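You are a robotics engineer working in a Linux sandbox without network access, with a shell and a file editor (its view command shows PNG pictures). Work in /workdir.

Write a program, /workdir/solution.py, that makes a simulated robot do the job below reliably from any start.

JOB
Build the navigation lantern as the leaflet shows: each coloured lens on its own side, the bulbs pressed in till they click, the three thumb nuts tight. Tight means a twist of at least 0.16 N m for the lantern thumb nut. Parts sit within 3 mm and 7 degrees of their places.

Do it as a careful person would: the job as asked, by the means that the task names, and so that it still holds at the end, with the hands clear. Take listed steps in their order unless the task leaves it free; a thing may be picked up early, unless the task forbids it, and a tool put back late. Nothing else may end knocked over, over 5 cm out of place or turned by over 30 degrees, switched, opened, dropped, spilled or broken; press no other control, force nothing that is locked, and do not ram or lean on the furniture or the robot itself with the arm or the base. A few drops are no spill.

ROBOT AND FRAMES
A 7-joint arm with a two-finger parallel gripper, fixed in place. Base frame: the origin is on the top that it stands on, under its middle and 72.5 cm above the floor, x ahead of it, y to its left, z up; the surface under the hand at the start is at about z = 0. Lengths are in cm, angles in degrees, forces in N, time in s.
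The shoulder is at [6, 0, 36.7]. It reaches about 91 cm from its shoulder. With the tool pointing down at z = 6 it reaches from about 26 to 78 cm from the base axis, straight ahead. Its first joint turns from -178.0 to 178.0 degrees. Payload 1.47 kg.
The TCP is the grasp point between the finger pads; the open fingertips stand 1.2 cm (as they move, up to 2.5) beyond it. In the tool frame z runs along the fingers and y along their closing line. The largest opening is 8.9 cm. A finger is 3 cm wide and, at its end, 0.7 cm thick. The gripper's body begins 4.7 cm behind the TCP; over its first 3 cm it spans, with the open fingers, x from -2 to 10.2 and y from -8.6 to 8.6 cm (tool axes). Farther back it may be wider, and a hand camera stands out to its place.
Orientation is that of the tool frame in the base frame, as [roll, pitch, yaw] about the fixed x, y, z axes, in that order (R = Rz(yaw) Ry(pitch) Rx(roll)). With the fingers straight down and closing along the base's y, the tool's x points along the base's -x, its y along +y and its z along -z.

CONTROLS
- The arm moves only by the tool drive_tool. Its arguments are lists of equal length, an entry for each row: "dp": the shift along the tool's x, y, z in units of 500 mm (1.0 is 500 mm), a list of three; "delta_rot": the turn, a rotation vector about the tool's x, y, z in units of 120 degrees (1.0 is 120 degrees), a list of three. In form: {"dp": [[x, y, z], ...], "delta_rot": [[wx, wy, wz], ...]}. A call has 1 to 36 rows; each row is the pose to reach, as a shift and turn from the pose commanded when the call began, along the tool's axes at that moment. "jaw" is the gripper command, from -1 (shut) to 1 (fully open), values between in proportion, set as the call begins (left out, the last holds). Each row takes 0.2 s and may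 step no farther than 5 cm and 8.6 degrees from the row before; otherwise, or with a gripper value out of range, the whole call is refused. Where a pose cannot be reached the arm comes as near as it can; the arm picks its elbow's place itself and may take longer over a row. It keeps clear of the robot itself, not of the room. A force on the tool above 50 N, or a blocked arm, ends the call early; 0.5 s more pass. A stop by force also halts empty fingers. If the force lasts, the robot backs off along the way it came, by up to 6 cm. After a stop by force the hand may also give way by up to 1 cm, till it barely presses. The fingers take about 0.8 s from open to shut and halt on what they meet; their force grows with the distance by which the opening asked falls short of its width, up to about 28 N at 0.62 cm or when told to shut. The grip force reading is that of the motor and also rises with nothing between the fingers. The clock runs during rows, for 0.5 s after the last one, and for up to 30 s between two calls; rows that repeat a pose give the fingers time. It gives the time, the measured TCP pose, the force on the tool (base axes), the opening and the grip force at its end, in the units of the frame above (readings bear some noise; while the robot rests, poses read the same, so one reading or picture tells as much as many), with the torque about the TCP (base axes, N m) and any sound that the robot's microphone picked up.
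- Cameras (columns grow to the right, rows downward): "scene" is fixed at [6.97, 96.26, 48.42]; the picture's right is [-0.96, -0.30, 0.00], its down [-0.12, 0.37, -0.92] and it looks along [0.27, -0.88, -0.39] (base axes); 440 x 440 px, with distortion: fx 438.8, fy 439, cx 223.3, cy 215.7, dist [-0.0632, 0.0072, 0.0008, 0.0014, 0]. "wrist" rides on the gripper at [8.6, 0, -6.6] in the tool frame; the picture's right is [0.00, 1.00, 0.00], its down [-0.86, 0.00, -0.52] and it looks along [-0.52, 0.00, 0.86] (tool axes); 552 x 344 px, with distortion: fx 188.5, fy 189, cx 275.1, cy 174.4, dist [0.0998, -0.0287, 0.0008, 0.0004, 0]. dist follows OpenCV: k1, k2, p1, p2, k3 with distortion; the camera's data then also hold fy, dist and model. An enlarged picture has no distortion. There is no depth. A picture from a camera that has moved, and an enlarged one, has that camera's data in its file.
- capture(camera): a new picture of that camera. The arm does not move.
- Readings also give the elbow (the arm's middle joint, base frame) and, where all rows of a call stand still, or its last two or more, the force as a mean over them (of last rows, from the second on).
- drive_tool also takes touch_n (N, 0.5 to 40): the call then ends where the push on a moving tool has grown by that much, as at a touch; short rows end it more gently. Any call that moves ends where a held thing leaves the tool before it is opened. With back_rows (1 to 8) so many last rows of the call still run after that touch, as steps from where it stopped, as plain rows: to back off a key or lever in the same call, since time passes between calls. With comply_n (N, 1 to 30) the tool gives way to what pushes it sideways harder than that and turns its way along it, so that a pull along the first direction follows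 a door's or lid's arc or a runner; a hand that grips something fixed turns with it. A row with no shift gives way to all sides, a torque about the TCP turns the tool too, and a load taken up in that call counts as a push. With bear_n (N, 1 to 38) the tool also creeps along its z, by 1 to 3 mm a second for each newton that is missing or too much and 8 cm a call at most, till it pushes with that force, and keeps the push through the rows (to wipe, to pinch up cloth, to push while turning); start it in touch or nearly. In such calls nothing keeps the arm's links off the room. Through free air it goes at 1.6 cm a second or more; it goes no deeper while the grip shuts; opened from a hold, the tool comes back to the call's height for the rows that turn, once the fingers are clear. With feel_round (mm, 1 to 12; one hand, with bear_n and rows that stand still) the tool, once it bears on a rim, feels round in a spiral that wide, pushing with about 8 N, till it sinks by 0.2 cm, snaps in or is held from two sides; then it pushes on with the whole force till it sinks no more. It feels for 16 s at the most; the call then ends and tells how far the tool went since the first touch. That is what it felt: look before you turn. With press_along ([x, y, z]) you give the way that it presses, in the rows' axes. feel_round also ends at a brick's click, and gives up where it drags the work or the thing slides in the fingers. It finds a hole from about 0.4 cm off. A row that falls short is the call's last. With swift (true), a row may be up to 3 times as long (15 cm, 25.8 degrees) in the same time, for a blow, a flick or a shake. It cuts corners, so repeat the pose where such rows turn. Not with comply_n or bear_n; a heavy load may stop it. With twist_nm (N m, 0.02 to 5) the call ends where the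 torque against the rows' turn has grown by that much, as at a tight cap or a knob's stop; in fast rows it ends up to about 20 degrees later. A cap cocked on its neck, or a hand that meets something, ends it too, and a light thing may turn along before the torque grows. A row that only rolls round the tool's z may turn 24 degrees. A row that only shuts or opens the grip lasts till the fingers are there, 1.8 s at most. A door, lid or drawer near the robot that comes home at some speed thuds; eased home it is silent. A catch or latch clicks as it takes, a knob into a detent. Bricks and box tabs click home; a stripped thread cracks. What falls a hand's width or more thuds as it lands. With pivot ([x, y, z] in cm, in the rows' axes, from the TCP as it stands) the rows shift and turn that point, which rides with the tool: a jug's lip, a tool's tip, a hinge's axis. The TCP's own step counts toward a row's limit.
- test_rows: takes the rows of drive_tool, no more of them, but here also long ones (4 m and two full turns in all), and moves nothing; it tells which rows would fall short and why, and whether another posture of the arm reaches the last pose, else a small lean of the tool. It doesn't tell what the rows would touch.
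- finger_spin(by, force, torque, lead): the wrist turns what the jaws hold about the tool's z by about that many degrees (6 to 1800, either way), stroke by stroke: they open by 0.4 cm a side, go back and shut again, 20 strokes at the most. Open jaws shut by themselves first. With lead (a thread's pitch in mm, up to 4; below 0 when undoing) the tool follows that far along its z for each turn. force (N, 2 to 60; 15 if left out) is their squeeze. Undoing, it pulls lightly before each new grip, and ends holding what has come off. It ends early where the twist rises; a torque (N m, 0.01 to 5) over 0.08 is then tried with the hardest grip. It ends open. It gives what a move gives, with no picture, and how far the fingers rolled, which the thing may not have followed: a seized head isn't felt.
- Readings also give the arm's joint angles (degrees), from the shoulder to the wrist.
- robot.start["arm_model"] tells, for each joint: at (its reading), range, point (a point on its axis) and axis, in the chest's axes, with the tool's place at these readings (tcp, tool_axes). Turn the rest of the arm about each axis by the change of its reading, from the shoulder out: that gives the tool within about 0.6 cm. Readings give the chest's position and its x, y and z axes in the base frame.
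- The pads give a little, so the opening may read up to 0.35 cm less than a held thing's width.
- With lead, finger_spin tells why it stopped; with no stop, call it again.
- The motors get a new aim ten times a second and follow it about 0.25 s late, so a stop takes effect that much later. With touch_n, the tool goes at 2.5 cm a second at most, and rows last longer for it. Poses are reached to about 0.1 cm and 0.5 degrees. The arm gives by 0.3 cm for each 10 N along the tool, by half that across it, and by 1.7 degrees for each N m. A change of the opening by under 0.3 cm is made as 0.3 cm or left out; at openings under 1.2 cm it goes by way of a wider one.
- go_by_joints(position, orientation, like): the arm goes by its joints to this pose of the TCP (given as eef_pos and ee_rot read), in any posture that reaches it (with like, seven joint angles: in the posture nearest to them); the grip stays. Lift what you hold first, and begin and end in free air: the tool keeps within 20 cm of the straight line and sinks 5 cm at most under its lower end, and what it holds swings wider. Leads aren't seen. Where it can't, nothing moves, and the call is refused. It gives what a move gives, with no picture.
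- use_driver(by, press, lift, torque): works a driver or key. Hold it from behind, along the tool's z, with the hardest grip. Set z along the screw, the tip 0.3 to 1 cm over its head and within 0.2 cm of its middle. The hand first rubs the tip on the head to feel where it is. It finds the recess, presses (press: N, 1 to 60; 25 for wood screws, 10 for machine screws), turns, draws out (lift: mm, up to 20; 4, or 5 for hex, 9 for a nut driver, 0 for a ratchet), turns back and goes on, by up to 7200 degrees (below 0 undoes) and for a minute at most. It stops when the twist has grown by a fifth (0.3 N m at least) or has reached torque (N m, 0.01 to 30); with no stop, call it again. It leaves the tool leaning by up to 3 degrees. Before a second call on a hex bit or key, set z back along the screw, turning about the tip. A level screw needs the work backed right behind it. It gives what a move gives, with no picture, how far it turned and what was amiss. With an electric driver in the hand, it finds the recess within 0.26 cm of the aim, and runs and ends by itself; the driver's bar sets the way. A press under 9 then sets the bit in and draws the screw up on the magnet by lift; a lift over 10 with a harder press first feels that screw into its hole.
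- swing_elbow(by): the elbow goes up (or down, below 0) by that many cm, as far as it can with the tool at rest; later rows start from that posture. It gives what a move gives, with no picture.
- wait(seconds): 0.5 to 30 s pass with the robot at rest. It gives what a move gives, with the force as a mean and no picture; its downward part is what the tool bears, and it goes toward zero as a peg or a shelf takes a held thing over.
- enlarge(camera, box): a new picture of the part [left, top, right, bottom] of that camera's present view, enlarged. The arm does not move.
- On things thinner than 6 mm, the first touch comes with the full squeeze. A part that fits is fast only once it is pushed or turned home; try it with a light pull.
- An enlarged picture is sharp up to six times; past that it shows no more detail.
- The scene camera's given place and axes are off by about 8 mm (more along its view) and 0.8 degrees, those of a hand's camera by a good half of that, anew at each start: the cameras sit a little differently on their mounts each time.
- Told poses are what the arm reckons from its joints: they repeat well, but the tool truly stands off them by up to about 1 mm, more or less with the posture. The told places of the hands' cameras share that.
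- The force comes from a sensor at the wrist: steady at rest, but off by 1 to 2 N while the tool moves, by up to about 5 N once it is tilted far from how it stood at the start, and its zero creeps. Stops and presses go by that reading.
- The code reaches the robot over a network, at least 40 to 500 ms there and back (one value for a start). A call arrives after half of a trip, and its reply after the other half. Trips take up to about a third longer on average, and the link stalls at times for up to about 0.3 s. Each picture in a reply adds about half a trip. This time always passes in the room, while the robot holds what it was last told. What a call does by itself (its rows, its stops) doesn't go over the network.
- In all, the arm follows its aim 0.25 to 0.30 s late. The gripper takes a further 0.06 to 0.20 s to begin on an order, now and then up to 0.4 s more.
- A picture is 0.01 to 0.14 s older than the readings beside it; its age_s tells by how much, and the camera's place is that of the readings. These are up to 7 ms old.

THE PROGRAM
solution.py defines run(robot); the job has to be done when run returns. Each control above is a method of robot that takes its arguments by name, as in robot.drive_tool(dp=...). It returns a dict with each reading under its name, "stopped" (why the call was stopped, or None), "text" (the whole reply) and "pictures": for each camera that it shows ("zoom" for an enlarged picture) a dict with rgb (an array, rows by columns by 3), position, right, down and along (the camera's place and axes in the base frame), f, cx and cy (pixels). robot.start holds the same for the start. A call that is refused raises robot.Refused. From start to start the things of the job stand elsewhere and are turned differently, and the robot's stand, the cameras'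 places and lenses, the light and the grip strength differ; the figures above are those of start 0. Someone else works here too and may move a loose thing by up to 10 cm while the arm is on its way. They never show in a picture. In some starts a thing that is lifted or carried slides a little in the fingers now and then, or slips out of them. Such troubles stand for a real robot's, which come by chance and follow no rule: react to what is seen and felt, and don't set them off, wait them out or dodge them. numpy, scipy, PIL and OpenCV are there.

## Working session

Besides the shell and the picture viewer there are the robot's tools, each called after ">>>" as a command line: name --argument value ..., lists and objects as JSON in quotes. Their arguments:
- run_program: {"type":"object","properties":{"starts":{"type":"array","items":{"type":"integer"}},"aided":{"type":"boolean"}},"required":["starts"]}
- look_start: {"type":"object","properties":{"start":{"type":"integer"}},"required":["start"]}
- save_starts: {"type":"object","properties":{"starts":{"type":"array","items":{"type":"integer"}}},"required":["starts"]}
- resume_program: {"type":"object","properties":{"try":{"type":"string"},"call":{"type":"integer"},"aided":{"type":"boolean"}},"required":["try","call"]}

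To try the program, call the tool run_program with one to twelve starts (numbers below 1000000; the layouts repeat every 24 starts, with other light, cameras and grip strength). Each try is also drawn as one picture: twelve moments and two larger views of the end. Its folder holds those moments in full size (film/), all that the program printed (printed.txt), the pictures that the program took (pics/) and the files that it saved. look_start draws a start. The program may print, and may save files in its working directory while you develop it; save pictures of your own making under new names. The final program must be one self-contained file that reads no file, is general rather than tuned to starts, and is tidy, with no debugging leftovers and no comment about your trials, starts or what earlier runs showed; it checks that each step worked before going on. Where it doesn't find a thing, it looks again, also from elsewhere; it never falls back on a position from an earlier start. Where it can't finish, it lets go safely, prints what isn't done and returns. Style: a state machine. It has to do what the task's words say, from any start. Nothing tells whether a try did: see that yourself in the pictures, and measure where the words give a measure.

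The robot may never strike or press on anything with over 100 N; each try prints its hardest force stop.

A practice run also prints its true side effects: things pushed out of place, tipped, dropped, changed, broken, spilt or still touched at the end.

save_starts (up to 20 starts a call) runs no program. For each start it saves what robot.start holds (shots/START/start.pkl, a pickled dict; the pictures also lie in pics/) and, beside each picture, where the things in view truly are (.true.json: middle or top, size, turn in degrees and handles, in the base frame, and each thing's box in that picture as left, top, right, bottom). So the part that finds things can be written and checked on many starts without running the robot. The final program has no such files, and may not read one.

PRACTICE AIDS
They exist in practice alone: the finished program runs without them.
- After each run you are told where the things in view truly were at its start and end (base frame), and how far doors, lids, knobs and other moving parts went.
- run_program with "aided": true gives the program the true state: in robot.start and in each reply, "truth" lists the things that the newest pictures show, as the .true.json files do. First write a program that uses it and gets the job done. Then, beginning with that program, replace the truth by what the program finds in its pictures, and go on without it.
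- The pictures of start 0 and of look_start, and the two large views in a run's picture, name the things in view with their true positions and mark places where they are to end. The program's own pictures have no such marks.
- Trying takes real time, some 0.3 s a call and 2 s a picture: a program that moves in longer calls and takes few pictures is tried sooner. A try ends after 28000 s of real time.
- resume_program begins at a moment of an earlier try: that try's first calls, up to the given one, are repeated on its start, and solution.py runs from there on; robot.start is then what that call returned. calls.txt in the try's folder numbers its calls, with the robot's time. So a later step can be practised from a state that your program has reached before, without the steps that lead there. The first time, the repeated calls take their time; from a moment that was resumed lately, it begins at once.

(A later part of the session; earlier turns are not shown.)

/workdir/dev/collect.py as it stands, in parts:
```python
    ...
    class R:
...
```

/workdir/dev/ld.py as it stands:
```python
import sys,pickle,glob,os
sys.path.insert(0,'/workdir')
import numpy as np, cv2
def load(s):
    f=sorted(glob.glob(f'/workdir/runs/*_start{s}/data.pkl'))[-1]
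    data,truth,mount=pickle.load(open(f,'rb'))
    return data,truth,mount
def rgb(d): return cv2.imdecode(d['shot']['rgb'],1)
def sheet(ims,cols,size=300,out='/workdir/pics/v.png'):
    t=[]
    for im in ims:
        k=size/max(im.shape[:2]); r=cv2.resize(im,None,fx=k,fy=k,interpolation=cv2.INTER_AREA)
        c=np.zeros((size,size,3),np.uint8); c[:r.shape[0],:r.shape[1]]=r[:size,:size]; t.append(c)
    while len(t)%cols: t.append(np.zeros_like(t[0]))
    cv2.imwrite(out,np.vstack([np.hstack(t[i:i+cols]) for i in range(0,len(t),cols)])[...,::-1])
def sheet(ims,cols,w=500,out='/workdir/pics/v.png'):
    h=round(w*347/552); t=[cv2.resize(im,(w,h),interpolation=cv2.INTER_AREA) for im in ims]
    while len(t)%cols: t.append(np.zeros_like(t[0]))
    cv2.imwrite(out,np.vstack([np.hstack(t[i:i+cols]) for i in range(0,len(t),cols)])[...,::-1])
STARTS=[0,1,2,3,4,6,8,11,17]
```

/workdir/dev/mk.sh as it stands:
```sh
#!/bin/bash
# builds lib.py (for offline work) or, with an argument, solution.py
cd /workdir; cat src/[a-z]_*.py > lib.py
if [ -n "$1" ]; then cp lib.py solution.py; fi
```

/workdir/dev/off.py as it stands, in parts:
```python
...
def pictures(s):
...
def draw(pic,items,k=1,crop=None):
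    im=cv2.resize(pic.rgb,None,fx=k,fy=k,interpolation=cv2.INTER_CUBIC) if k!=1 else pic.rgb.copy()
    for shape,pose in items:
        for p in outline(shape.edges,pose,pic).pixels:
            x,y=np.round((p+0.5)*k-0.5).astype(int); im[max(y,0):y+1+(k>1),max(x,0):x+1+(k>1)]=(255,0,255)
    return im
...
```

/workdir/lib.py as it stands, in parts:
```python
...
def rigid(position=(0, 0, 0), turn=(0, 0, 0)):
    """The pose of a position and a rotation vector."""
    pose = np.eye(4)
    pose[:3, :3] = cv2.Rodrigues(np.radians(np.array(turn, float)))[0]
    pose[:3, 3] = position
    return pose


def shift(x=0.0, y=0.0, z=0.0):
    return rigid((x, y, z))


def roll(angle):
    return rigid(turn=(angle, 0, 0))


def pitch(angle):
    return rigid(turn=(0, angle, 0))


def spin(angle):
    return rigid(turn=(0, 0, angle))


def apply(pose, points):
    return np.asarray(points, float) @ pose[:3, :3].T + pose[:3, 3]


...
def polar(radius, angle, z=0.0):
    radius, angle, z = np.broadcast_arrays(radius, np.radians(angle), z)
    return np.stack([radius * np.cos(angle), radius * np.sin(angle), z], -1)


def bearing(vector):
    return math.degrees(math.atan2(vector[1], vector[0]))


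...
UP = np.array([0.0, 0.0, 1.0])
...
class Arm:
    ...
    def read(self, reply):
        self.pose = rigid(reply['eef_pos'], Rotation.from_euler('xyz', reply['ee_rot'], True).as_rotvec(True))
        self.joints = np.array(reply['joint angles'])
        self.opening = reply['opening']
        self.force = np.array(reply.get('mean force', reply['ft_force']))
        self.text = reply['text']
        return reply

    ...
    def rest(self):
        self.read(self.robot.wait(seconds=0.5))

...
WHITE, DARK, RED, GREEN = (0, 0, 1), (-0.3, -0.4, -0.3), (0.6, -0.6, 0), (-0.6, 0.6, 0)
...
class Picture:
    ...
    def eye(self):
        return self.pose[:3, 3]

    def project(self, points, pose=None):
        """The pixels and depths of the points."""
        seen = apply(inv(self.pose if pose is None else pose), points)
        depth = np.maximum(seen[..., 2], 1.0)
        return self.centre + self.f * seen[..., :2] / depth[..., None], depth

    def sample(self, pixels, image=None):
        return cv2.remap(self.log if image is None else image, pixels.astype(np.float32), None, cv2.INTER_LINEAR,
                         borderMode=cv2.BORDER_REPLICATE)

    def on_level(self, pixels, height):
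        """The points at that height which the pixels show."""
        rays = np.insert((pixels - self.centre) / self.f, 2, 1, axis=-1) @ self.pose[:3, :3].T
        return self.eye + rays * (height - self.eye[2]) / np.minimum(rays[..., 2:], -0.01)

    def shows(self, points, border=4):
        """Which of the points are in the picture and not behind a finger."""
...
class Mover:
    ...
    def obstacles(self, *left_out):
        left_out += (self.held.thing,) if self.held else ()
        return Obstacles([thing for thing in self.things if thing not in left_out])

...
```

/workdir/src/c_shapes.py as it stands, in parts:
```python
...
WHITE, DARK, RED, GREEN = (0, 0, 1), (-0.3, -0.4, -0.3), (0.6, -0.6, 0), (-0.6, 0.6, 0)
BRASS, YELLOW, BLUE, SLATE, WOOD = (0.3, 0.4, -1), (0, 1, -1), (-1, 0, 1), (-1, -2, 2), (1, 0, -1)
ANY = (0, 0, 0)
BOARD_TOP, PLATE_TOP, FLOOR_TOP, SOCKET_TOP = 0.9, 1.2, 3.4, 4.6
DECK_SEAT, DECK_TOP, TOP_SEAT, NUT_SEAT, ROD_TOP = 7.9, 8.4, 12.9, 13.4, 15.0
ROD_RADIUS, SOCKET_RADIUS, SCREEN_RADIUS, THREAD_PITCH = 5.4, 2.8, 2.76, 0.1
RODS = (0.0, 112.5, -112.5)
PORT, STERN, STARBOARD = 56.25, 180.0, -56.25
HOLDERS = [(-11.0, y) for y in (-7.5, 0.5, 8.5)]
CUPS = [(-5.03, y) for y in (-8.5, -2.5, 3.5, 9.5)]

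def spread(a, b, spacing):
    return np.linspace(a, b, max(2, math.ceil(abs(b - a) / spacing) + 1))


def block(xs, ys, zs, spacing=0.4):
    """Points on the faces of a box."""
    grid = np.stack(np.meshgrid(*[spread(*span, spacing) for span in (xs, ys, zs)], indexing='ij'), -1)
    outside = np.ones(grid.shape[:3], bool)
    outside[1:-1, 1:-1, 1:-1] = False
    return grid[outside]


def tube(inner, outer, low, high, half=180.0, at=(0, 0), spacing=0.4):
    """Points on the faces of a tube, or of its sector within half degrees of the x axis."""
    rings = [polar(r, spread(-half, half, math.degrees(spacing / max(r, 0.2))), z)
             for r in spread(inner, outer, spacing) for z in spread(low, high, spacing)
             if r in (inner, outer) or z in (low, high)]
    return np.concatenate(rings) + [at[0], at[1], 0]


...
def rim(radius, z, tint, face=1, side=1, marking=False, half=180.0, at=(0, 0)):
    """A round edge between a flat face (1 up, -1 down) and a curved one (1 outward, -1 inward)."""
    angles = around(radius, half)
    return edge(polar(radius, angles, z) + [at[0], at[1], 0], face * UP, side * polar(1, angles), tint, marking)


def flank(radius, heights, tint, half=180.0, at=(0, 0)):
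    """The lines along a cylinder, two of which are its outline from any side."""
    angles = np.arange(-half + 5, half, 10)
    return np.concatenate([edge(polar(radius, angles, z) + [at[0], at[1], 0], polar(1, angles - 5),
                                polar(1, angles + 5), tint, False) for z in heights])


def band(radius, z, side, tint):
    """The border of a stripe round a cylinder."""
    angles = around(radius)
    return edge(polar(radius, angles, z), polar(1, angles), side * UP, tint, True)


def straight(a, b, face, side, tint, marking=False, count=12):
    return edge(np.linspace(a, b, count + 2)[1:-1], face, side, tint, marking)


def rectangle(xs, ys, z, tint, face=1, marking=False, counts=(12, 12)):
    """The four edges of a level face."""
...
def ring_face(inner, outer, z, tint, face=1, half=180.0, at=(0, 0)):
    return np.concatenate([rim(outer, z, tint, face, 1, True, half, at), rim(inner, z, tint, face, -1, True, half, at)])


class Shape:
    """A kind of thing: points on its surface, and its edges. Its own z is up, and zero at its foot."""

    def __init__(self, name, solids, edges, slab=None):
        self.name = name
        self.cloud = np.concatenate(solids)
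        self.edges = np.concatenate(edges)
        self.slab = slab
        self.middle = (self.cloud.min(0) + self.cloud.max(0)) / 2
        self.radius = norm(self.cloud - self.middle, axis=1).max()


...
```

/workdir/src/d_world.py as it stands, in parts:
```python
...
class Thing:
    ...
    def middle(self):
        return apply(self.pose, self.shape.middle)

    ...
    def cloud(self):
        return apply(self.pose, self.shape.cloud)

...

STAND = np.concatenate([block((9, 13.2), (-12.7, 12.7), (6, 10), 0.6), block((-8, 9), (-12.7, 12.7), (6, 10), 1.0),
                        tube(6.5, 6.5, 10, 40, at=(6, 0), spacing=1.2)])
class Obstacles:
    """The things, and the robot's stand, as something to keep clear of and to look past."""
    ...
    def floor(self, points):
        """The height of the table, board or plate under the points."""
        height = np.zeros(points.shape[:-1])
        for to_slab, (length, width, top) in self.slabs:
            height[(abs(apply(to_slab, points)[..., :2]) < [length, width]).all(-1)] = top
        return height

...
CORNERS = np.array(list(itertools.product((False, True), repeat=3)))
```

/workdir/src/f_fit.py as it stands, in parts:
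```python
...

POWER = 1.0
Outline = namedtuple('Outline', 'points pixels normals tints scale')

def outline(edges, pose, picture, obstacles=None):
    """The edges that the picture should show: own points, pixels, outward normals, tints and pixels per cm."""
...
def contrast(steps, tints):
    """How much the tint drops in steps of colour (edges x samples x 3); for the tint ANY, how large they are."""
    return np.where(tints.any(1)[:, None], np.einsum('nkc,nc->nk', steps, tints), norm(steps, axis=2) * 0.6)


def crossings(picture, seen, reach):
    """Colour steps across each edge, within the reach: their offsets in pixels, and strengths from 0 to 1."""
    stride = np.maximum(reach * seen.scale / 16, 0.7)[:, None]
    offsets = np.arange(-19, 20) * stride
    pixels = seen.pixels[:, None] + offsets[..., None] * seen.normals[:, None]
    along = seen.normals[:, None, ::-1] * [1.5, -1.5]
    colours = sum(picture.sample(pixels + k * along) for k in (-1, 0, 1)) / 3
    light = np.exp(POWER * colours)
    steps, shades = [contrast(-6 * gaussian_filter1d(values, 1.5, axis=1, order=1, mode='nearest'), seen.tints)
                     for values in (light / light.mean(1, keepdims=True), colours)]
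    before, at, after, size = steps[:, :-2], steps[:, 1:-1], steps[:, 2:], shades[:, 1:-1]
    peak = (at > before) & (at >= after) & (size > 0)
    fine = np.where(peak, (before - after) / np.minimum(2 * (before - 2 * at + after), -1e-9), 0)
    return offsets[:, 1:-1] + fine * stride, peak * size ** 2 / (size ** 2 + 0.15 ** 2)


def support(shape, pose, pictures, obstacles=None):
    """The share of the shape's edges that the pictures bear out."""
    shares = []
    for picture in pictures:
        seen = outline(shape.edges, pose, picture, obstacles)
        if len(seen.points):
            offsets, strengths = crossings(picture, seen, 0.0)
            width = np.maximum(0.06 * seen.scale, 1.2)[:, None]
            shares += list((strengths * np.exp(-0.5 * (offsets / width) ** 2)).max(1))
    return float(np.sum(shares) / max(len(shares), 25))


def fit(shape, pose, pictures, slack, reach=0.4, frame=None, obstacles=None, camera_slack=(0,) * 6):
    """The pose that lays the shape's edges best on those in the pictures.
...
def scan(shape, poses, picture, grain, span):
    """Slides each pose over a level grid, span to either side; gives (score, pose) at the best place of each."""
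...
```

View /workdir/pics/v.png

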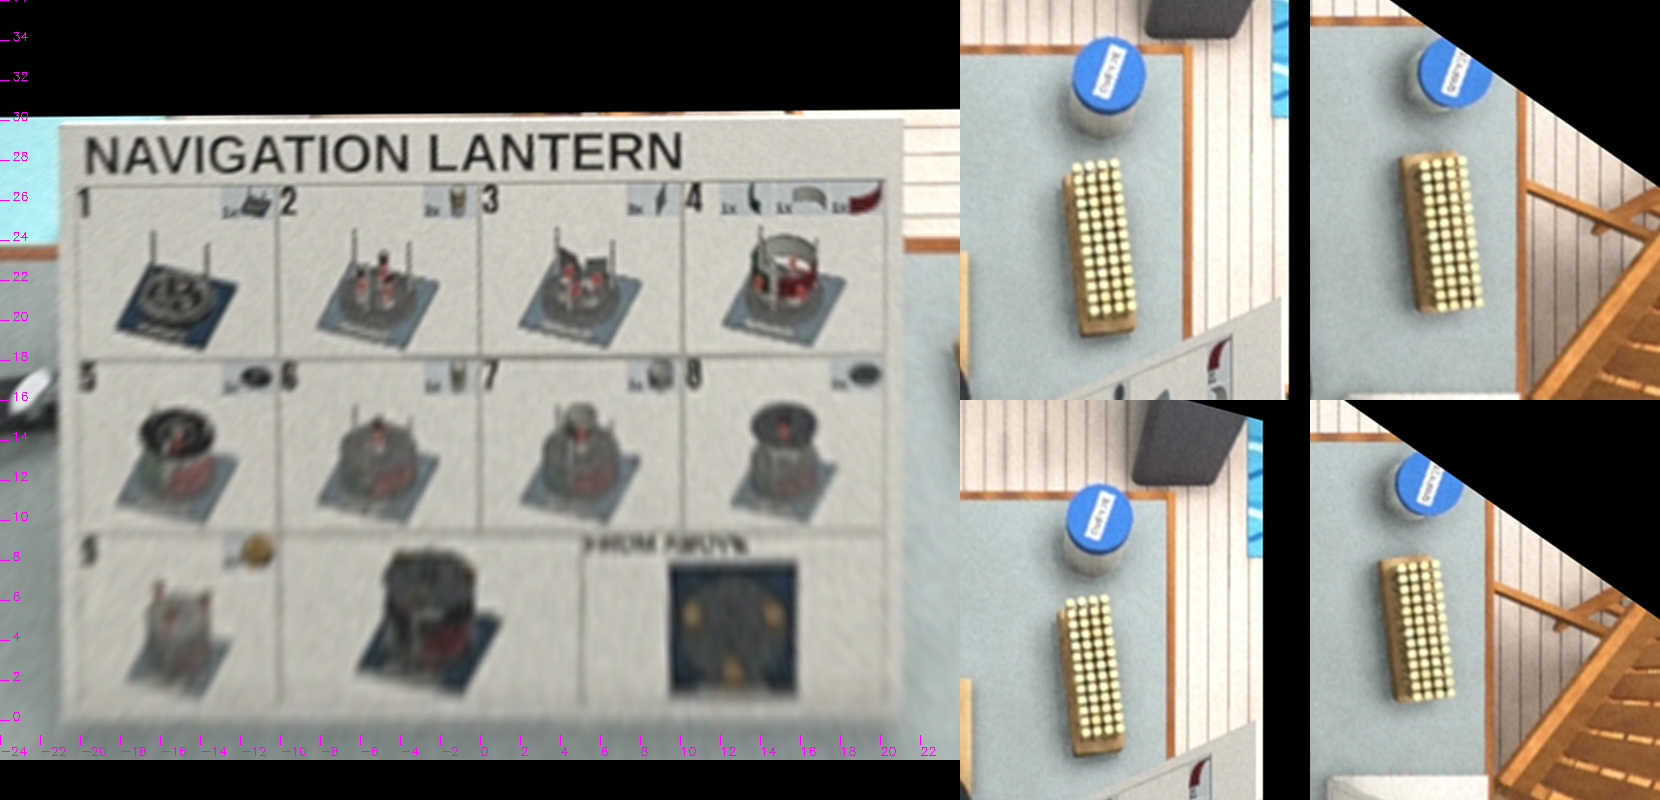

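```bash
cd /workdir/dev && cat > col.py <<'E'
from off import *
from collections import defaultdict
G=defaultdict(list)
for s in STARTS:
    cam,pics,truth=pictures(s); PB=pickle.load(open(f'pb{s}.pkl','rb'))
    P=[p for p in pics if isinstance(p.tag,str) and 'board' in p.tag or p.tag=='high']
    B=cam.base
    spots={'label':apply(B,[(7.7,y,1.2) for y in (-4,-3.3,3.3,4)]),'plate':apply(B,[(x,y,1.2) for x in (-7.5,7.5) for y in (-7,7)]),'drum':apply(B,[(0,0,4.2)]),
      'wood':apply(PB,[(-8,y,.9) for y in (-11,-4,4,11)]),'table':apply(PB,[(x,-22,0) for x in (-8,0,8)]),'mat':apply(PB,[(-17,y,0) for y in (14,20)])}
    for t in truth:
        c=np.array(t['centre']); n=t['name']; F=rigid(c)@spin(t['yaw'])
        if n=='lantern top': spots[n]=c+polar(3.5,np.arange(0,360,60),-0.7)
        if n=='middle deck': spots[n]=c+polar(4.2,np.arange(0,360,60),-0.45)
        if n=='lantern thumb nut': spots[n]=np.vstack([spots.get(n,np.zeros((0,3))),c+polar(.7,np.arange(0,360,90),0.6)])
        if 'lens' in n and 'round' not in n and 'board' not in n: spots[n]=apply(F,[(x,y,1.5) for x in (-1,0,1) for y in np.arange(-1.4,1.5,.2)])
        if n=='lantern bulb' and t['tilt']>50: spots[n]=np.vstack([spots.get(n,np.zeros((0,3))),c+np.random.uniform(-1.5,1.5,(60,3))*[1,1,0]])
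        if n=='light screen': spots[n]=c+[[0,0,1]]
    for n,pts in spots.items():
        v=np.concatenate([p.sample(p.project(pts)[0][None])[0][p.shows(pts)] for p in P])
        if not len(v): continue
        if n.startswith('red'): v=v[np.argsort(v@RED)[-len(v)//6:]]
        if n.startswith('green'): v=v[np.argsort(v@GREEN)[-len(v)//6:]]
        if n.startswith('white'): v=v[np.argsort(v@WHITE)[-len(v)//6:]]
        if n=='lantern bulb': v=v[np.argsort(v@[-1,2,-1]+v.mean(1))[-len(v)//25:]]
        G[n].append(np.median(np.c_[v[:,0]-v[:,1],v[:,1]-v[:,2],v[:,1]],0))
np.set_printoptions(precision=2)
for n,v in G.items():
    v=np.array(v); print(n.ljust(20),'r-g',v[:,0].min().round(2),v[:,0].max().round(2),' g-b',v[:,1].min().round(2),v[:,1].max().round(2),' g',v[:,2].min().round(2),v[:,2].max().round(2))
E
python3 col.py
```

```text
label                r-g -0.02 0.01  g-b -0.01 0.04  g 5.38 5.57
plate                r-g -0.44 -0.37  g-b -0.29 -0.24  g 4.65 4.89
drum                 r-g -0.07 -0.01  g-b -0.07 -0.02  g 4.06 4.34
wood                 r-g 0.15 0.19  g-b 0.3 0.35  g 5.11 5.28
table                r-g -0.1 -0.05  g-b -0.01 0.03  g 5.17 5.37
mat                  r-g -0.32 -0.27  g-b 0.14 0.19  g 4.62 4.92
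red port lens        r-g 1.2 1.39  g-b 0.18 0.32  g 3.8 4.11
light screen         r-g 0.11 0.19  g-b 0.22 0.3  g 4.51 4.77
white stern lens     r-g -0.01 0.02  g-b -0.01 0.04  g 5.42 5.55
middle deck          r-g -0.06 -0.01  g-b -0.08 -0.04  g 4.1 4.34
lantern top          r-g -0.09 -0.03  g-b -0.09 -0.04  g 4.77 4.99
lantern bulb         r-g 0.0 0.03  g-b 0.42 0.69  g 5.42 5.57
lantern thumb nut    r-g 0.18 0.25  g-b 0.69 0.92  g 4.38 4.86
```

```bash
cd /workdir && python3 - <<'E'
s=open('src/c_shapes.py').read()
s=s.replace("CUPS = [(-5.03, y)","CUPS = [(-5.0, y)")
head=s[:s.index("class Shape:")]
body='''def brick(xs, ys, zs, tint):
    """The twelve edges of a box."""
    return np.concatenate([rectangle(xs, ys, z, tint, face, counts=(12, 3)) for z, face in zip(zs, (-1, 1))] +
                          [straight((x, y, zs[0]), (x, y, zs[1]), (s, 0, 0), (0, t, 0), tint)
                           for x, s in zip(xs, (-1, 1)) for y, t in zip(ys, (-1, 1))])


# A paint bounds the logarithms of red over green, green over blue, and green; size is that of its patch on a thing.
Paint = namedtuple('Paint', 'low high size')
# A grip: a point between the pads, their closing line, the width there, how far the tips should pass the point,
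# and a cost that ranks it.
Grip = namedtuple('Grip', 'point closing width depth cost')


class Shape:
    """A kind of thing. Its own z is up, and zero at its foot.

    It has points on its surface, edges and a paint to find it by, the ways it may lie (rests), the ways to grip it,
    and the turns that leave it alike. A round shape is alike in any turn about its z; a slab is a flat top.
    """

    def __init__(self, name, solids, edges, paint, rests=(), grips=(), alike=(), round_=False, slab=None):
        self.name, self.paint, self.grips, self.round, self.slab = name, paint, list(grips), round_, slab
        self.cloud, self.edges = np.concatenate(solids), np.concatenate(edges)
        self.middle = (self.cloud.min(0) + self.cloud.max(0)) / 2
        self.radius = norm(self.cloud - self.middle, axis=1).max()
        self.rests = [np.eye(4)] + list(rests)
        self.alike = [shift(*self.middle) @ turn @ shift(*-self.middle) for turn in [np.eye(4), *alike]]

    def lying(self, turn, spot):
        """The pose in which it is so turned and touches the level of the spot, its middle right over the spot."""
        foot = 0.0 if self.slab else apply(turn, self.cloud)[:, 2].min()
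        return shift(*(spot - apply(turn, self.middle) * [1, 1, 0] - foot * UP)) @ turn


def across(z, width, depth, cost=0.0):
    """Grips across the z axis from all sides."""
    return [Grip(z * UP, polar(1, angle), width, depth, cost) for angle in range(0, 180, 15)]


def sector_lens(name, half, tint, paint, markings=()):
    edges = list(markings) + [flank(5.6, spread(0.5, 4.0, 0.5), tint, half)]
    edges += [rim(r, z, tint, face, side, half=half - 1) for r, side in ((5.2, -1), (5.6, 1))
              for z, face in ((0, -1), (4.5, 1))]
    for end in (-half, half):
        along = polar(1, end + math.copysign(90, end))
        edges += [straight(polar(5.2, end, z), polar(5.6, end, z), face * UP, along, tint, count=3)
                  for z, face in ((0, -1), (4.5, 1))]
        edges += [straight(polar(r, end), polar(r, end, 4.5), polar(side, end), along, tint)
                  for r, side in ((5.2, -1), (5.6, 1))]
    grips = [Grip(polar(5.28, angle, 3.9), polar(1, angle), 0.64, 0.9, abs(angle) / 25) for angle in range(-30, 31, 10)]
    return Shape(name, [tube(5.2, 5.6, 0, 4.5, half)], edges, paint, [pitch(90), pitch(-90)], grips, [roll(180)])


def disc(name, tint, solids, edges, paint, grips):
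    holes = [rim(0.36, 0.5, ANY, 1, -1, True, at=polar(ROD_RADIUS, angle)) for angle in RODS]
    return Shape(name, [tube(0, 6.6, 0, 0.5)] + solids, [rim(6.6, 0.5, tint), rim(6.6, 0, tint, -1)] + holes + edges,
                 paint, grips=grips)


def board(name, rails, solids, edges):
    border = block((-14, 14), (-13, 13), (BOARD_TOP, BOARD_TOP))
    return Shape(name, [border[(abs(border[:, :2]) > [13.9, 12.9]).any(1)]] + solids +
                 [block((x - 0.2, x + 0.2), (-0.2, 11.8), (1.2, 1.6)) for x in rails],
                 [rectangle((-14, 14), (-13, 13), z, WOOD, face, counts=(24, 24))
                  for z, face in ((BOARD_TOP, 1), (0.1, -1))] + edges,
                 Paint((0.1, 0.24, 4.8), (0.26, 0.45, 5.5), 10), slab=(14, 13, BOARD_TOP))


def lantern_base():
    sockets = [polar(SOCKET_RADIUS, angle) for angle in (PORT, STERN, STARBOARD)]
    rods = [polar(ROD_RADIUS, angle) for angle in RODS]
    border = block((-8.5, 8.5), (-8, 8), (PLATE_TOP, PLATE_TOP))
    solids = [border[(abs(border[:, :2]) > [8.4, 7.9]).any(1)], tube(0, 6.5, 3.0, FLOOR_TOP, spacing=0.5),
              tube(6.4, 6.5, 1.6, 3.0), tube(4.85, 5.95, 3.9, 4.0), tube(0, 0.8, 4.1, 4.2)]
    solids += [tube(0.8, 1.13, 3.8, SOCKET_TOP, at=at) for at in sockets]
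    solids += [tube(0.3, 0.3, 4.0, ROD_TOP, at=at, spacing=0.3) for at in rods]
    solids += [apply(spin(angle), block((2.85, 4.25), (-0.5, 0.5), (4.2, 5.0))) for angle in RODS]
    rings = [ring_face(0.775, 1.125, SOCKET_TOP, WHITE, at=at) for at in sockets]
    plate = [rectangle((7.0, 8.35), (-4.55, 4.55), PLATE_TOP, (0.6, 0, 0), marking=True, counts=(4, 16)),
             rectangle((-8.5, 8.5), (-8, 8), PLATE_TOP + 0.05, BLUE, counts=(24, 24)),
             rectangle((-8.5, 8.5), (-8, 8), 0.25, BLUE, -1, counts=(24, 24))]
    paint = Paint((-0.55, -0.36, 4.2), (-0.26, -0.16, 5.1), 9)
    return Shape('lantern base', solids, rings + plate, paint, slab=(8.5, 8, PLATE_TOP)), Shape('', solids, rings, paint)


def leaflet():
    """A sloping sheet, known by its border and its dark pictures."""
    pictures = [(y, x) for x in (21.3, 12.8, 4.3) for y in (15.2, 5.1, -5.0, -15.0)][:9] + [(2.6, 5.0)]
    edges = np.concatenate([rectangle((0, 29.7), (-21, 21), 0, ANY, marking=True),
                            rectangle((1.2, 7.8), (-15.8, -9.4), 0, DARK, marking=True)] +
                           [rim(2.3, 0, DARK, marking=True, at=(x, y))[::2] for y, x in pictures])
    slope = shift(z=0.4) @ pitch(-60)
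    edges[:, :9] = np.hstack([apply(slope, edges[:, :3]), apply(pitch(-60), edges[:, 3:6]),
                              apply(pitch(-60), edges[:, 6:9])])
    return Shape('leaflet', [apply(slope, block((-0.4, 29.7), (-21, 21), (0, 0), 0.7))], [edges],
                 Paint((-0.04, -0.01, 4.9), (0.05, 0.09, 5.45), 14))


WHITE_PAINT = Paint((-0.035, -0.04, 5.33), (0.07, 0.12, 6), 3)
BASE, SOCKETS = lantern_base()
LEAFLET = leaflet()
LENS_BOARD = board('lens board', (3.0, 9.0), [], [])
PARTS_BOARD = board(
    'parts board', (3.85, 9.85),
    [tube(0.81, 1.17, 1.3, 1.7, at=at) for at in CUPS] +
    [block((x + s * 0.3, x + s * 0.68), (y - 1.2, y + 1.2), (1.3, 2.2)) for x, y in HOLDERS for s in (-1, 1)],
    [ring_face(0.81, 1.17, 1.7, WHITE, at=at) for at in CUPS])
BRUSH = Shape('brush', [block((-8.3, 8.3), (-3, 3), (0, 2.2), 0.6), block((-7.6, 7.6), (-2.4, 2.4), (2.2, 5.2), 0.6)],
              [brick((-8.3, 8.3), (-3, 3), (0.2, 2.0), WOOD), rectangle((-7.5, 7.5), (-2.3, 2.3), 5, YELLOW)],
              Paint((-0.08, 0.15, 4.9), (0.1, 1.5, 6), 5))
BULB = Shape(
    'bulb', [tube(0, 0.7, 0, 1.6), tube(0, 0.8, 1.6, 3.6)],
    [band(0.81, z + s * 0.15, s, YELLOW) for z in (2.05, 2.6, 3.15) for s in (-1, 1)] +
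    [flank(0.81, (2.0, 2.1, 2.55, 2.65, 3.1, 3.2), ANY), flank(0.8, (1.75, 2.33, 2.88, 3.42), WHITE),
     flank(0.7, (0.25, 0.6, 0.95, 1.3), ANY), band(0.8, 1.6, -1, ANY), rim(0.78, 3.56, WHITE), rim(0.68, 0.02, ANY, -1)],
    Paint((-0.08, 0.2, 5.1), (0.085, 2, 6), 1), [pitch(a) for a in (90, 70, 110, 180)],
    across(2.6, 1.6, 0.6) + [Grip(1.8 * UP, UP, 3.6, 0.55, 1.0)], round_=True)
SCREEN = Shape(
    'light screen', [block((-1.85, 1.85), (-0.15, 0.15), (0, 4.3))],
    [rectangle((-1.85, 1.85), (-0.15, 0.15), 4.3, BLUE, marking=True, counts=(12, 3)),
     brick((-1.85, 1.85), (-0.15, 0.15), (0, 4.3), ANY)],
    Paint((-0.12, -0.12, 4.2), (0.22, 0.32, 4.9), 2), [roll(90)],
    [Grip(3.5 * UP, np.array([0, 1, 0]), 0.3, 0.7, 0), Grip(3.2 * UP, np.array([1, 0, 0]), 3.7, 0.7, 1.5)],
    [spin(180), roll(180), pitch(180)])
RED_LENS = sector_lens('red port lens', 47.25, RED, Paint((0.7, -0.2, 3), (3, 0.7, 5), 3))
GREEN_LENS = sector_lens('green starboard lens', 47.25, GREEN, Paint((-3, 0.35, 3.8), (-0.48, 2, 6), 3))
WHITE_LENS = sector_lens('white stern lens', 58.5, ANY, WHITE_PAINT,
                         [ring_face(5.2, 5.6, z, WHITE, face, 57.5) for z, face in ((0, -1), (4.5, 1))])
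DECK = disc('middle deck', DARK, [tube(2.9, 3.15, 0.8, 0.9), tube(0.8, 1.13, 0.9, 1.9)],
            [ring_face(0.775, 1.125, 1.9, WHITE)], Paint((-0.12, -0.15, 3.5), (0.05, 0.03, 4.55), 6),
            across(1.3, 2.2, 0.6))
ROUND_LENS = Shape(
    'round anchor lens', [tube(2.38, 2.8, 0, 4.5)],
    [ring_face(2.38, 2.8, 4.5, WHITE), ring_face(2.38, 2.8, 0, WHITE, -1), rim(2.8, 0, ANY, -1),
     flank(2.8, spread(0.9, 3.6, 0.3), ANY)], WHITE_PAINT, [pitch(90)], across(3.4, 5.6, 1.0), [roll(180)], round_=True)
TOP = disc('lantern top', SLATE, [tube(0, 1.2, 0.9, 2.5)], [rim(1.17, 2.47, ANY), flank(1.2, (1.0, 1.5, 2.0), ANY)],
           Paint((-0.13, -0.16, 4.5), (0.01, -0.025, 5.2), 6), across(1.6, 2.4, 0.7))
NUT = Shape(
    'thumb nut', [tube(0.33, 1.2, 0, 1.5)],
    [rim(1.16, 1.5, BRASS), rim(1.16, 0, BRASS, -1), flank(1.19, spread(0.2, 1.3, 0.2), BRASS),
     rim(0.33, 1.5, ANY, 1, -1, True), rim(0.33, 0, ANY, -1, -1, True)],
    Paint((0.08, 0.55, 3.5), (0.6, 2, 5.1), 1.3), [pitch(a) for a in (30, 55, 90)],
    across(0.75, 2.35, 0.45) + [Grip(0.75 * UP, UP, 1.5, 0.8, 1.0)], [roll(180)], round_=True)
'''
open('src/c_shapes.py','w').write(head+body)

s=open('src/f_fit.py').read()
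old=s[s.index("    light = np.exp(POWER"):s.index("def support")]
new='''    steps = contrast(-6 * gaussian_filter1d(colours, 1.5, axis=1, order=1, mode='nearest'), seen.tints)
    before, at, after = steps[:, :-2], steps[:, 1:-1], steps[:, 2:]
    peak = (at > before) & (at >= after) & (at > 0)
    fine = np.where(peak, (before - after) / np.minimum(2 * (before - 2 * at + after), -1e-9), 0)
    return offsets[:, 1:-1] + fine * stride, peak * at ** 2 / (at ** 2 + 0.15 ** 2)


'''
s=s.replace(old,new).replace("POWER = 1.0\n","")
s+='''

def patches(shape, picture, count=6):
    """Where on the table the picture shows patches of the shape's paint and size, the likeliest first."""
    paint, cell = shape.paint, min(shape.paint.size / 5, 0.5)
    red, green, blue = cv2.split(cv2.GaussianBlur(picture.log, None, 0.7))
    painted = cv2.inRange(cv2.merge([red - green, green - blue, green]), paint.low, paint.high)
    corners = np.clip(picture.on_level(picture.size * CORNERS[:4, 1:], 0.0), *WORKSPACE)
    xs, ys = [np.arange(low, high + cell, cell) for low, high in zip(corners.min(0)[:2], corners.max(0))]
    spots = np.stack(np.broadcast_arrays(xs, ys[:, None], shape.slab[2] if shape.slab else shape.middle[2] + 0.6), -1)
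    seen = cv2.remap(painted, picture.project(spots)[0].astype(np.float32), None, cv2.INTER_LINEAR) / np.float32(255)
    size = paint.size / cell
    heap = cv2.GaussianBlur(seen, None, 0.6 * size, borderType=cv2.BORDER_CONSTANT)
    heap -= 0.7 * cv2.GaussianBlur(seen, None, 1.5 * size, borderType=cv2.BORDER_CONSTANT)
    tops = (heap == cv2.dilate(heap, np.ones((int(size) * 2 + 1,) * 2))) & (heap > 0.06)
    spots = spots[tops][np.argsort(-heap[tops])]
    return list(spots[picture.shows(spots)][:count])


def locate(shape, spot, pictures, obstacles, span=None):
    """The likeliest pose of the shape near the spot, whichever way it lies, and the support for it."""
    grain, scenery = max(0.2, shape.radius / 22), not shape.grips
    foot = spot * [1, 1, 0] + (0 if scenery else obstacles.floor(spot)) * UP
    step = math.degrees(1.6 * grain / shape.radius)
    poses = [shape.lying(spin(angle) @ rest, foot) for rest in shape.rests
             for angle in np.arange(0, 1 if shape.round and abs(rest[2, 2]) > 0.99 else 360, step)]
    tried = []
    for _, pose in scan(shape, poses, pictures[0], grain, span or 0.7 + 0.3 * shape.radius):
        if len(tried) < 8 and all(unlikeness(shape, pose, other) > 4 * grain for other in tried):
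            tried.append(pose)
    slack = (2, 2, 0.05, 0, 0, 5) if scenery else (1, 1, 1, 15, 15, 15) if len(pictures) > 1 else (1, 1, 0.4, 6, 6, 10)
    poses = [fit(shape, pose, pictures, slack, 2.5 * grain) for pose in tried]
    return max([(support(shape, pose, pictures), pose) for pose in poses], key=lambda item: item[0], default=(0, None))


def unlikeness(shape, a, b):
    """How far the shape's farthest point lies from where it would be in the other pose."""
    ends = np.outer([shape.cloud[:, 2].min(), shape.cloud[:, 2].max()], UP) if shape.round else shape.cloud[::23]
    return min(norm(apply(a @ turn, ends) - apply(b, ends), axis=1).max() for turn in shape.alike)
'''
open('src/f_fit.py','w').write(s)
s=open('src/d_world.py').read()
s=s.replace("STAND = np","WORKSPACE = np.array([[-25, -95, 0], [90, 95, 50]])\nSTAND = np")
open('src/d_world.py','w').write(s)
E
dev/mk.sh; cat >> dev/off.py <<'E'
NAMES={'lantern base':BASE,'lantern bulb':BULB,'light screen':SCREEN,'red port lens':RED_LENS,'green starboard lens':GREEN_LENS,'white stern lens':WHITE_LENS,'middle deck':DECK,'round anchor lens':ROUND_LENS,'lantern top':TOP,'lantern thumb nut':NUT}
E
cat > dev/sc1.py <<'E'
from off import *
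ims=[]; out={}
for s in STARTS:
    cam,pics,truth=pictures(s); C=cam.correction; cam.correction=np.eye(4)
    H=[p for p in pics if p.tag=='high']; ob=Obstacles([]); line=str(s); items=[]
    for sh in (BASE,LEAFLET,PARTS_BOARD,LENS_BOARD,BRUSH):
        t0=time.time(); R=[]
        for p in H:
            for spot in patches(sh,p,3):
                sc,pose=locate(sh,spot,[p],ob)
                if pose is not None: R.append((sc,pose,spot,len(outline(sh.edges,pose,p).points)))
        R.sort(key=lambda r:-r[0])
        line+='\n  %s %.0fs '%(sh.name,time.time()-t0)+' '.join('%.2f/%d(%.0f,%.0f|%.0f d%.0f)'%(sc,n,*pose[:2,3],bearing(pose[:3,0]),norm((apply(pose,sh.middle)-spot)[:2])) for sc,pose,spot,n in R[:5])
        if R: items.append((sh,R[0][1]))
    print(line); ims.append(draw(H[0 if s in(0,2,3,4,8) else 2 if s==17 else 1],items))
sheet(ims,3,552)
E
cd dev; time python3 sc1.py
```

```text
0
  lantern base 2s 0.71/283(33,6|-2 d6) 0.69/259(33,6|-2 d6) 0.54/79(32,6|-3 d8)
  leaflet 3s 0.68/316(49,6|0 d3) 0.64/356(50,6|0 d4) 0.59/334(51,6|-0 d6) 0.23/177(-1,-2|-50 d7) 0.21/124(13,-50|-120 d6)
  parts board 3s 0.87/27(31,29|180 d9) 0.69/296(31,-20|0 d5) 0.62/242(32,-20|0 d5) 0.56/60(32,-20|180 d8) 0.34/234(32,29|-0 d3)
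  lens board 2s 0.87/27(31,29|180 d9) 0.80/40(31,-21|-89 d7) 0.76/96(31,-20|0 d5) 0.73/80(32,29|0 d3) 0.66/96(32,30|-0 d1)
  brush 2s 0.64/78(60,-32|-96 d1) 0.62/78(59,-32|80 d1) 0.43/46(23,38|-179 d2) 0.43/78(61,-36|-85 d0) 0.36/42(34,-4|65 d4)
1
  lantern base 1s 0.82/283(39,-25|7 d6) 0.81/283(39,-24|7 d6)
  leaflet 4s 0.69/251(51,-25|1 d10) 0.64/342(51,-25|1 d4) 0.58/320(51,-26|1 d8) 0.49/29(19,38|-129 d13) 0.36/33(-6,-66|-177 d16)
  parts board 3s 0.82/296(32,-49|0 d5) 0.81/291(32,-49|-0 d5) 0.50/66(87,-13|125 d8) 0.36/178(30,-0|-179 d5) 0.34/179(30,1|-178 d4)
  lens board 2s 0.82/91(32,-49|180 d5) 0.79/96(32,-49|0 d5) 0.75/78(30,-0|-179 d5) 0.68/78(30,1|1 d5) 0.68/96(30,1|-179 d3)
  brush 2s 0.53/36(64,-64|115 d5) 0.51/58(25,6|1 d4) 0.37/90(42,-40|-76 d3) 0.35/49(-28,-70|-70 d4) 0.32/78(45,-36|125 d3)
2
  lantern base 2s 0.71/264(30,6|-178 d7) 0.52/99(32,9|-88 d8) 0.41/283(30,7|91 d6)
  leaflet 3s 0.60/327(50,1|4 d3) 0.60/322(50,-1|2 d6) 0.58/356(49,0|2 d6) 0.21/216(-8,64|-179 d12) 0.18/279(6,-68|153 d4)
  parts board 3s 0.67/296(31,-19|-0 d6) 0.65/231(31,-19|-0 d6) 0.52/168(21,-20|180 d2) 0.30/74(26,31|140 d7) 0.26/219(31,32|-5 d3)
  lens board 2s 0.92/41(31,-20|0 d9) 0.67/81(31,-19|-0 d6) 0.64/96(31,-19|180 d6) 0.57/21(30,35|-86 d13) 0.56/79(31,32|174 d3)
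  brush 3s 0.65/78(60,-32|-97 d1) 0.55/78(60,-30|-98 d4) 0.49/90(35,-29|180 d3) 0.44/78(42,-24|90 d3) 0.42/78(62,-42|-60 d5)
3
  lantern base 2s 0.76/283(31,5|-101 d6) 0.74/142(31,6|-101 d7) 0.40/264(31,6|164 d6)
  leaflet 3s 0.69/314(49,7|-2 d1) 0.64/356(49,7|-2 d6) 0.60/340(49,6|-2 d6) 0.30/88(-14,-3|176 d12) 0.24/43(0,-42|-45 d13)
  parts board 4s 0.80/25(31,30|180 d11) 0.73/296(32,-19|0 d5) 0.71/232(31,-19|0 d4) 0.44/99(27,-20|-146 d6) 0.34/296(31,30|-180 d1)
  lens board 2s 0.90/55(31,-19|-180 d10) 0.85/82(31,-19|180 d4) 0.80/96(31,-19|0 d5) 0.76/79(31,30|-180 d2) 0.75/96(31,30|-180 d1)
  brush 3s 0.60/78(60,-32|82 d1) 0.53/78(59,-31|-92 d2) 0.45/78(58,-35|106 d1) 0.43/90(35,-29|180 d5) 0.39/50(32,-28|7 d4)
4
  lantern base 2s 0.81/74(36,6|-1 d7) 0.72/283(35,6|-0 d6) 0.65/234(35,6|-0 d6)
  leaflet 4s 0.68/312(49,9|-2 d3) 0.60/345(49,9|-1 d7) 0.60/356(49,9|-1 d5) 0.24/58(23,-71|15 d12) 0.23/237(12,5|-172 d5)
  parts board 4s 0.84/25(31,30|178 d9) 0.66/296(32,-18|0 d4) 0.63/232(31,-18|-0 d5) 0.49/108(30,-20|90 d10) 0.36/296(31,30|-2 d2)
  lens board 2s 0.85/25(30,31|-93 d8) 0.83/96(32,-18|-180 d4) 0.81/81(31,-18|180 d5) 0.81/44(31,-18|-179 d11) 0.76/79(31,30|178 d4)
  brush 1s 0.65/78(60,-31|-97 d0) 0.45/78(59,-30|-90 d1) 0.45/78(60,-34|92 d1) 0.37/78(26,-8|-10 d1)
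6
  lantern base 1s 0.85/283(36,-32|86 d6) 0.84/283(36,-32|86 d6)
  leaflet 3s 0.61/213(34,-50|-90 d12) 0.35/302(24,-50|-88 d0) 0.33/73(43,34|102 d16) 0.33/49(35,-25|1 d9) 0.25/161(5,71|88 d4)
  parts board 4s 0.77/296(11,-32|-90 d5) 0.52/30(-9,-56|-2 d13) 0.42/132(11,-21|94 d5) 0.38/148(18,-31|-175 d5) 0.36/283(60,-31|-86 d1)
  lens board 2s 0.87/96(11,-32|90 d5) 0.85/65(11,-31|-91 d11) 0.74/93(61,-31|-86 d1) 0.71/96(61,-31|94 d2) 0.58/29(-8,-55|88 d12)
  brush 1s 0.86/30(-4,-61|-3 d4) 0.75/28(-15,82|130 d3) 0.57/78(-2,-60|-6 d1) 0.45/54(-3,66|126 d6) 0.18/73(-15,75|64 d4)
8
  lantern base 2s 0.66/283(47,4|135 d5) 0.65/272(46,5|134 d6) 0.34/251(46,2|48 d6)
  leaflet 4s 0.65/290(62,-11|-45 d6) 0.56/228(61,-9|-43 d8) 0.54/25(1,-58|144 d13) 0.52/258(62,-10|-45 d12) 0.30/93(4,60|123 d10)
  parts board 3s 0.78/62(30,-13|135 d8) 0.67/290(31,-14|-45 d4) 0.64/296(31,-15|-45 d4) 0.30/296(66,22|132 d5) 0.27/293(67,20|-47 d4)
  lens board 2s 0.84/57(30,-13|-45 d8) 0.69/90(31,-14|-45 d4) 0.68/80(67,21|-48 d4) 0.66/96(66,22|-48 d6) 0.62/93(66,20|133 d4)
  brush 1s 0.54/90(41,-44|37 d0) 0.29/78(41,-41|50 d2)
11
  lantern base 1s 0.41/265(30,-37|-106 d7) 0.38/283(31,-35|87 d6)
  leaflet 3s 0.65/317(50,-35|-1 d5) 0.42/159(42,-25|4 d7) 0.41/62(73,-20|132 d9) 0.23/104(5,38|42 d8) 0.18/202(-0,2|-142 d7)
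  parts board 3s 0.66/275(32,-59|-0 d5) 0.65/296(31,-59|-0 d5) 0.64/67(31,-9|179 d8) 0.37/235(32,-9|179 d2) 0.25/296(31,-9|177 d2)
  lens board 2s 0.86/96(32,-59|-0 d5) 0.75/75(32,-59|-0 d5) 0.74/85(32,-9|179 d2) 0.64/67(31,-9|179 d8) 0.59/96(32,-8|180 d2)
  brush 1s 0.46/76(26,-69|-179 d4) 0.38/71(27,-1|-0 d4) 0.37/65(33,-64|-58 d4)
17
  lantern base 1s 0.68/283(29,46|-180 d6) 0.63/283(29,46|180 d7)
  leaflet 3s 0.39/53(50,30|160 d14) 0.30/113(21,-10|-80 d7) 0.28/96(46,44|-16 d7) 0.25/290(51,45|-110 d7) 0.21/356(32,-37|-168 d8)
  parts board 2s 0.87/41(31,22|-179 d10) 0.69/296(31,21|0 d5) 0.67/223(31,21|0 d5) 0.36/203(30,70|-175 d7) 0.35/130(29,71|-86 d6)
  lens board 2s 0.87/41(31,22|-179 d10) 0.86/96(31,21|0 d5) 0.85/55(30,70|-176 d6) 0.83/81(31,21|0 d5) 0.69/60(30,70|5 d7)
  brush 2s 0.80/78(59,9|-98 d0) 0.48/78(59,9|-101 d1) 0.47/78(59,9|-96 d1) 0.45/78(42,17|-90 d6) 0.44/39(27,31|-2 d1)
real	1m51.239s
user	1m49.376s
sys	0m0.479s
```

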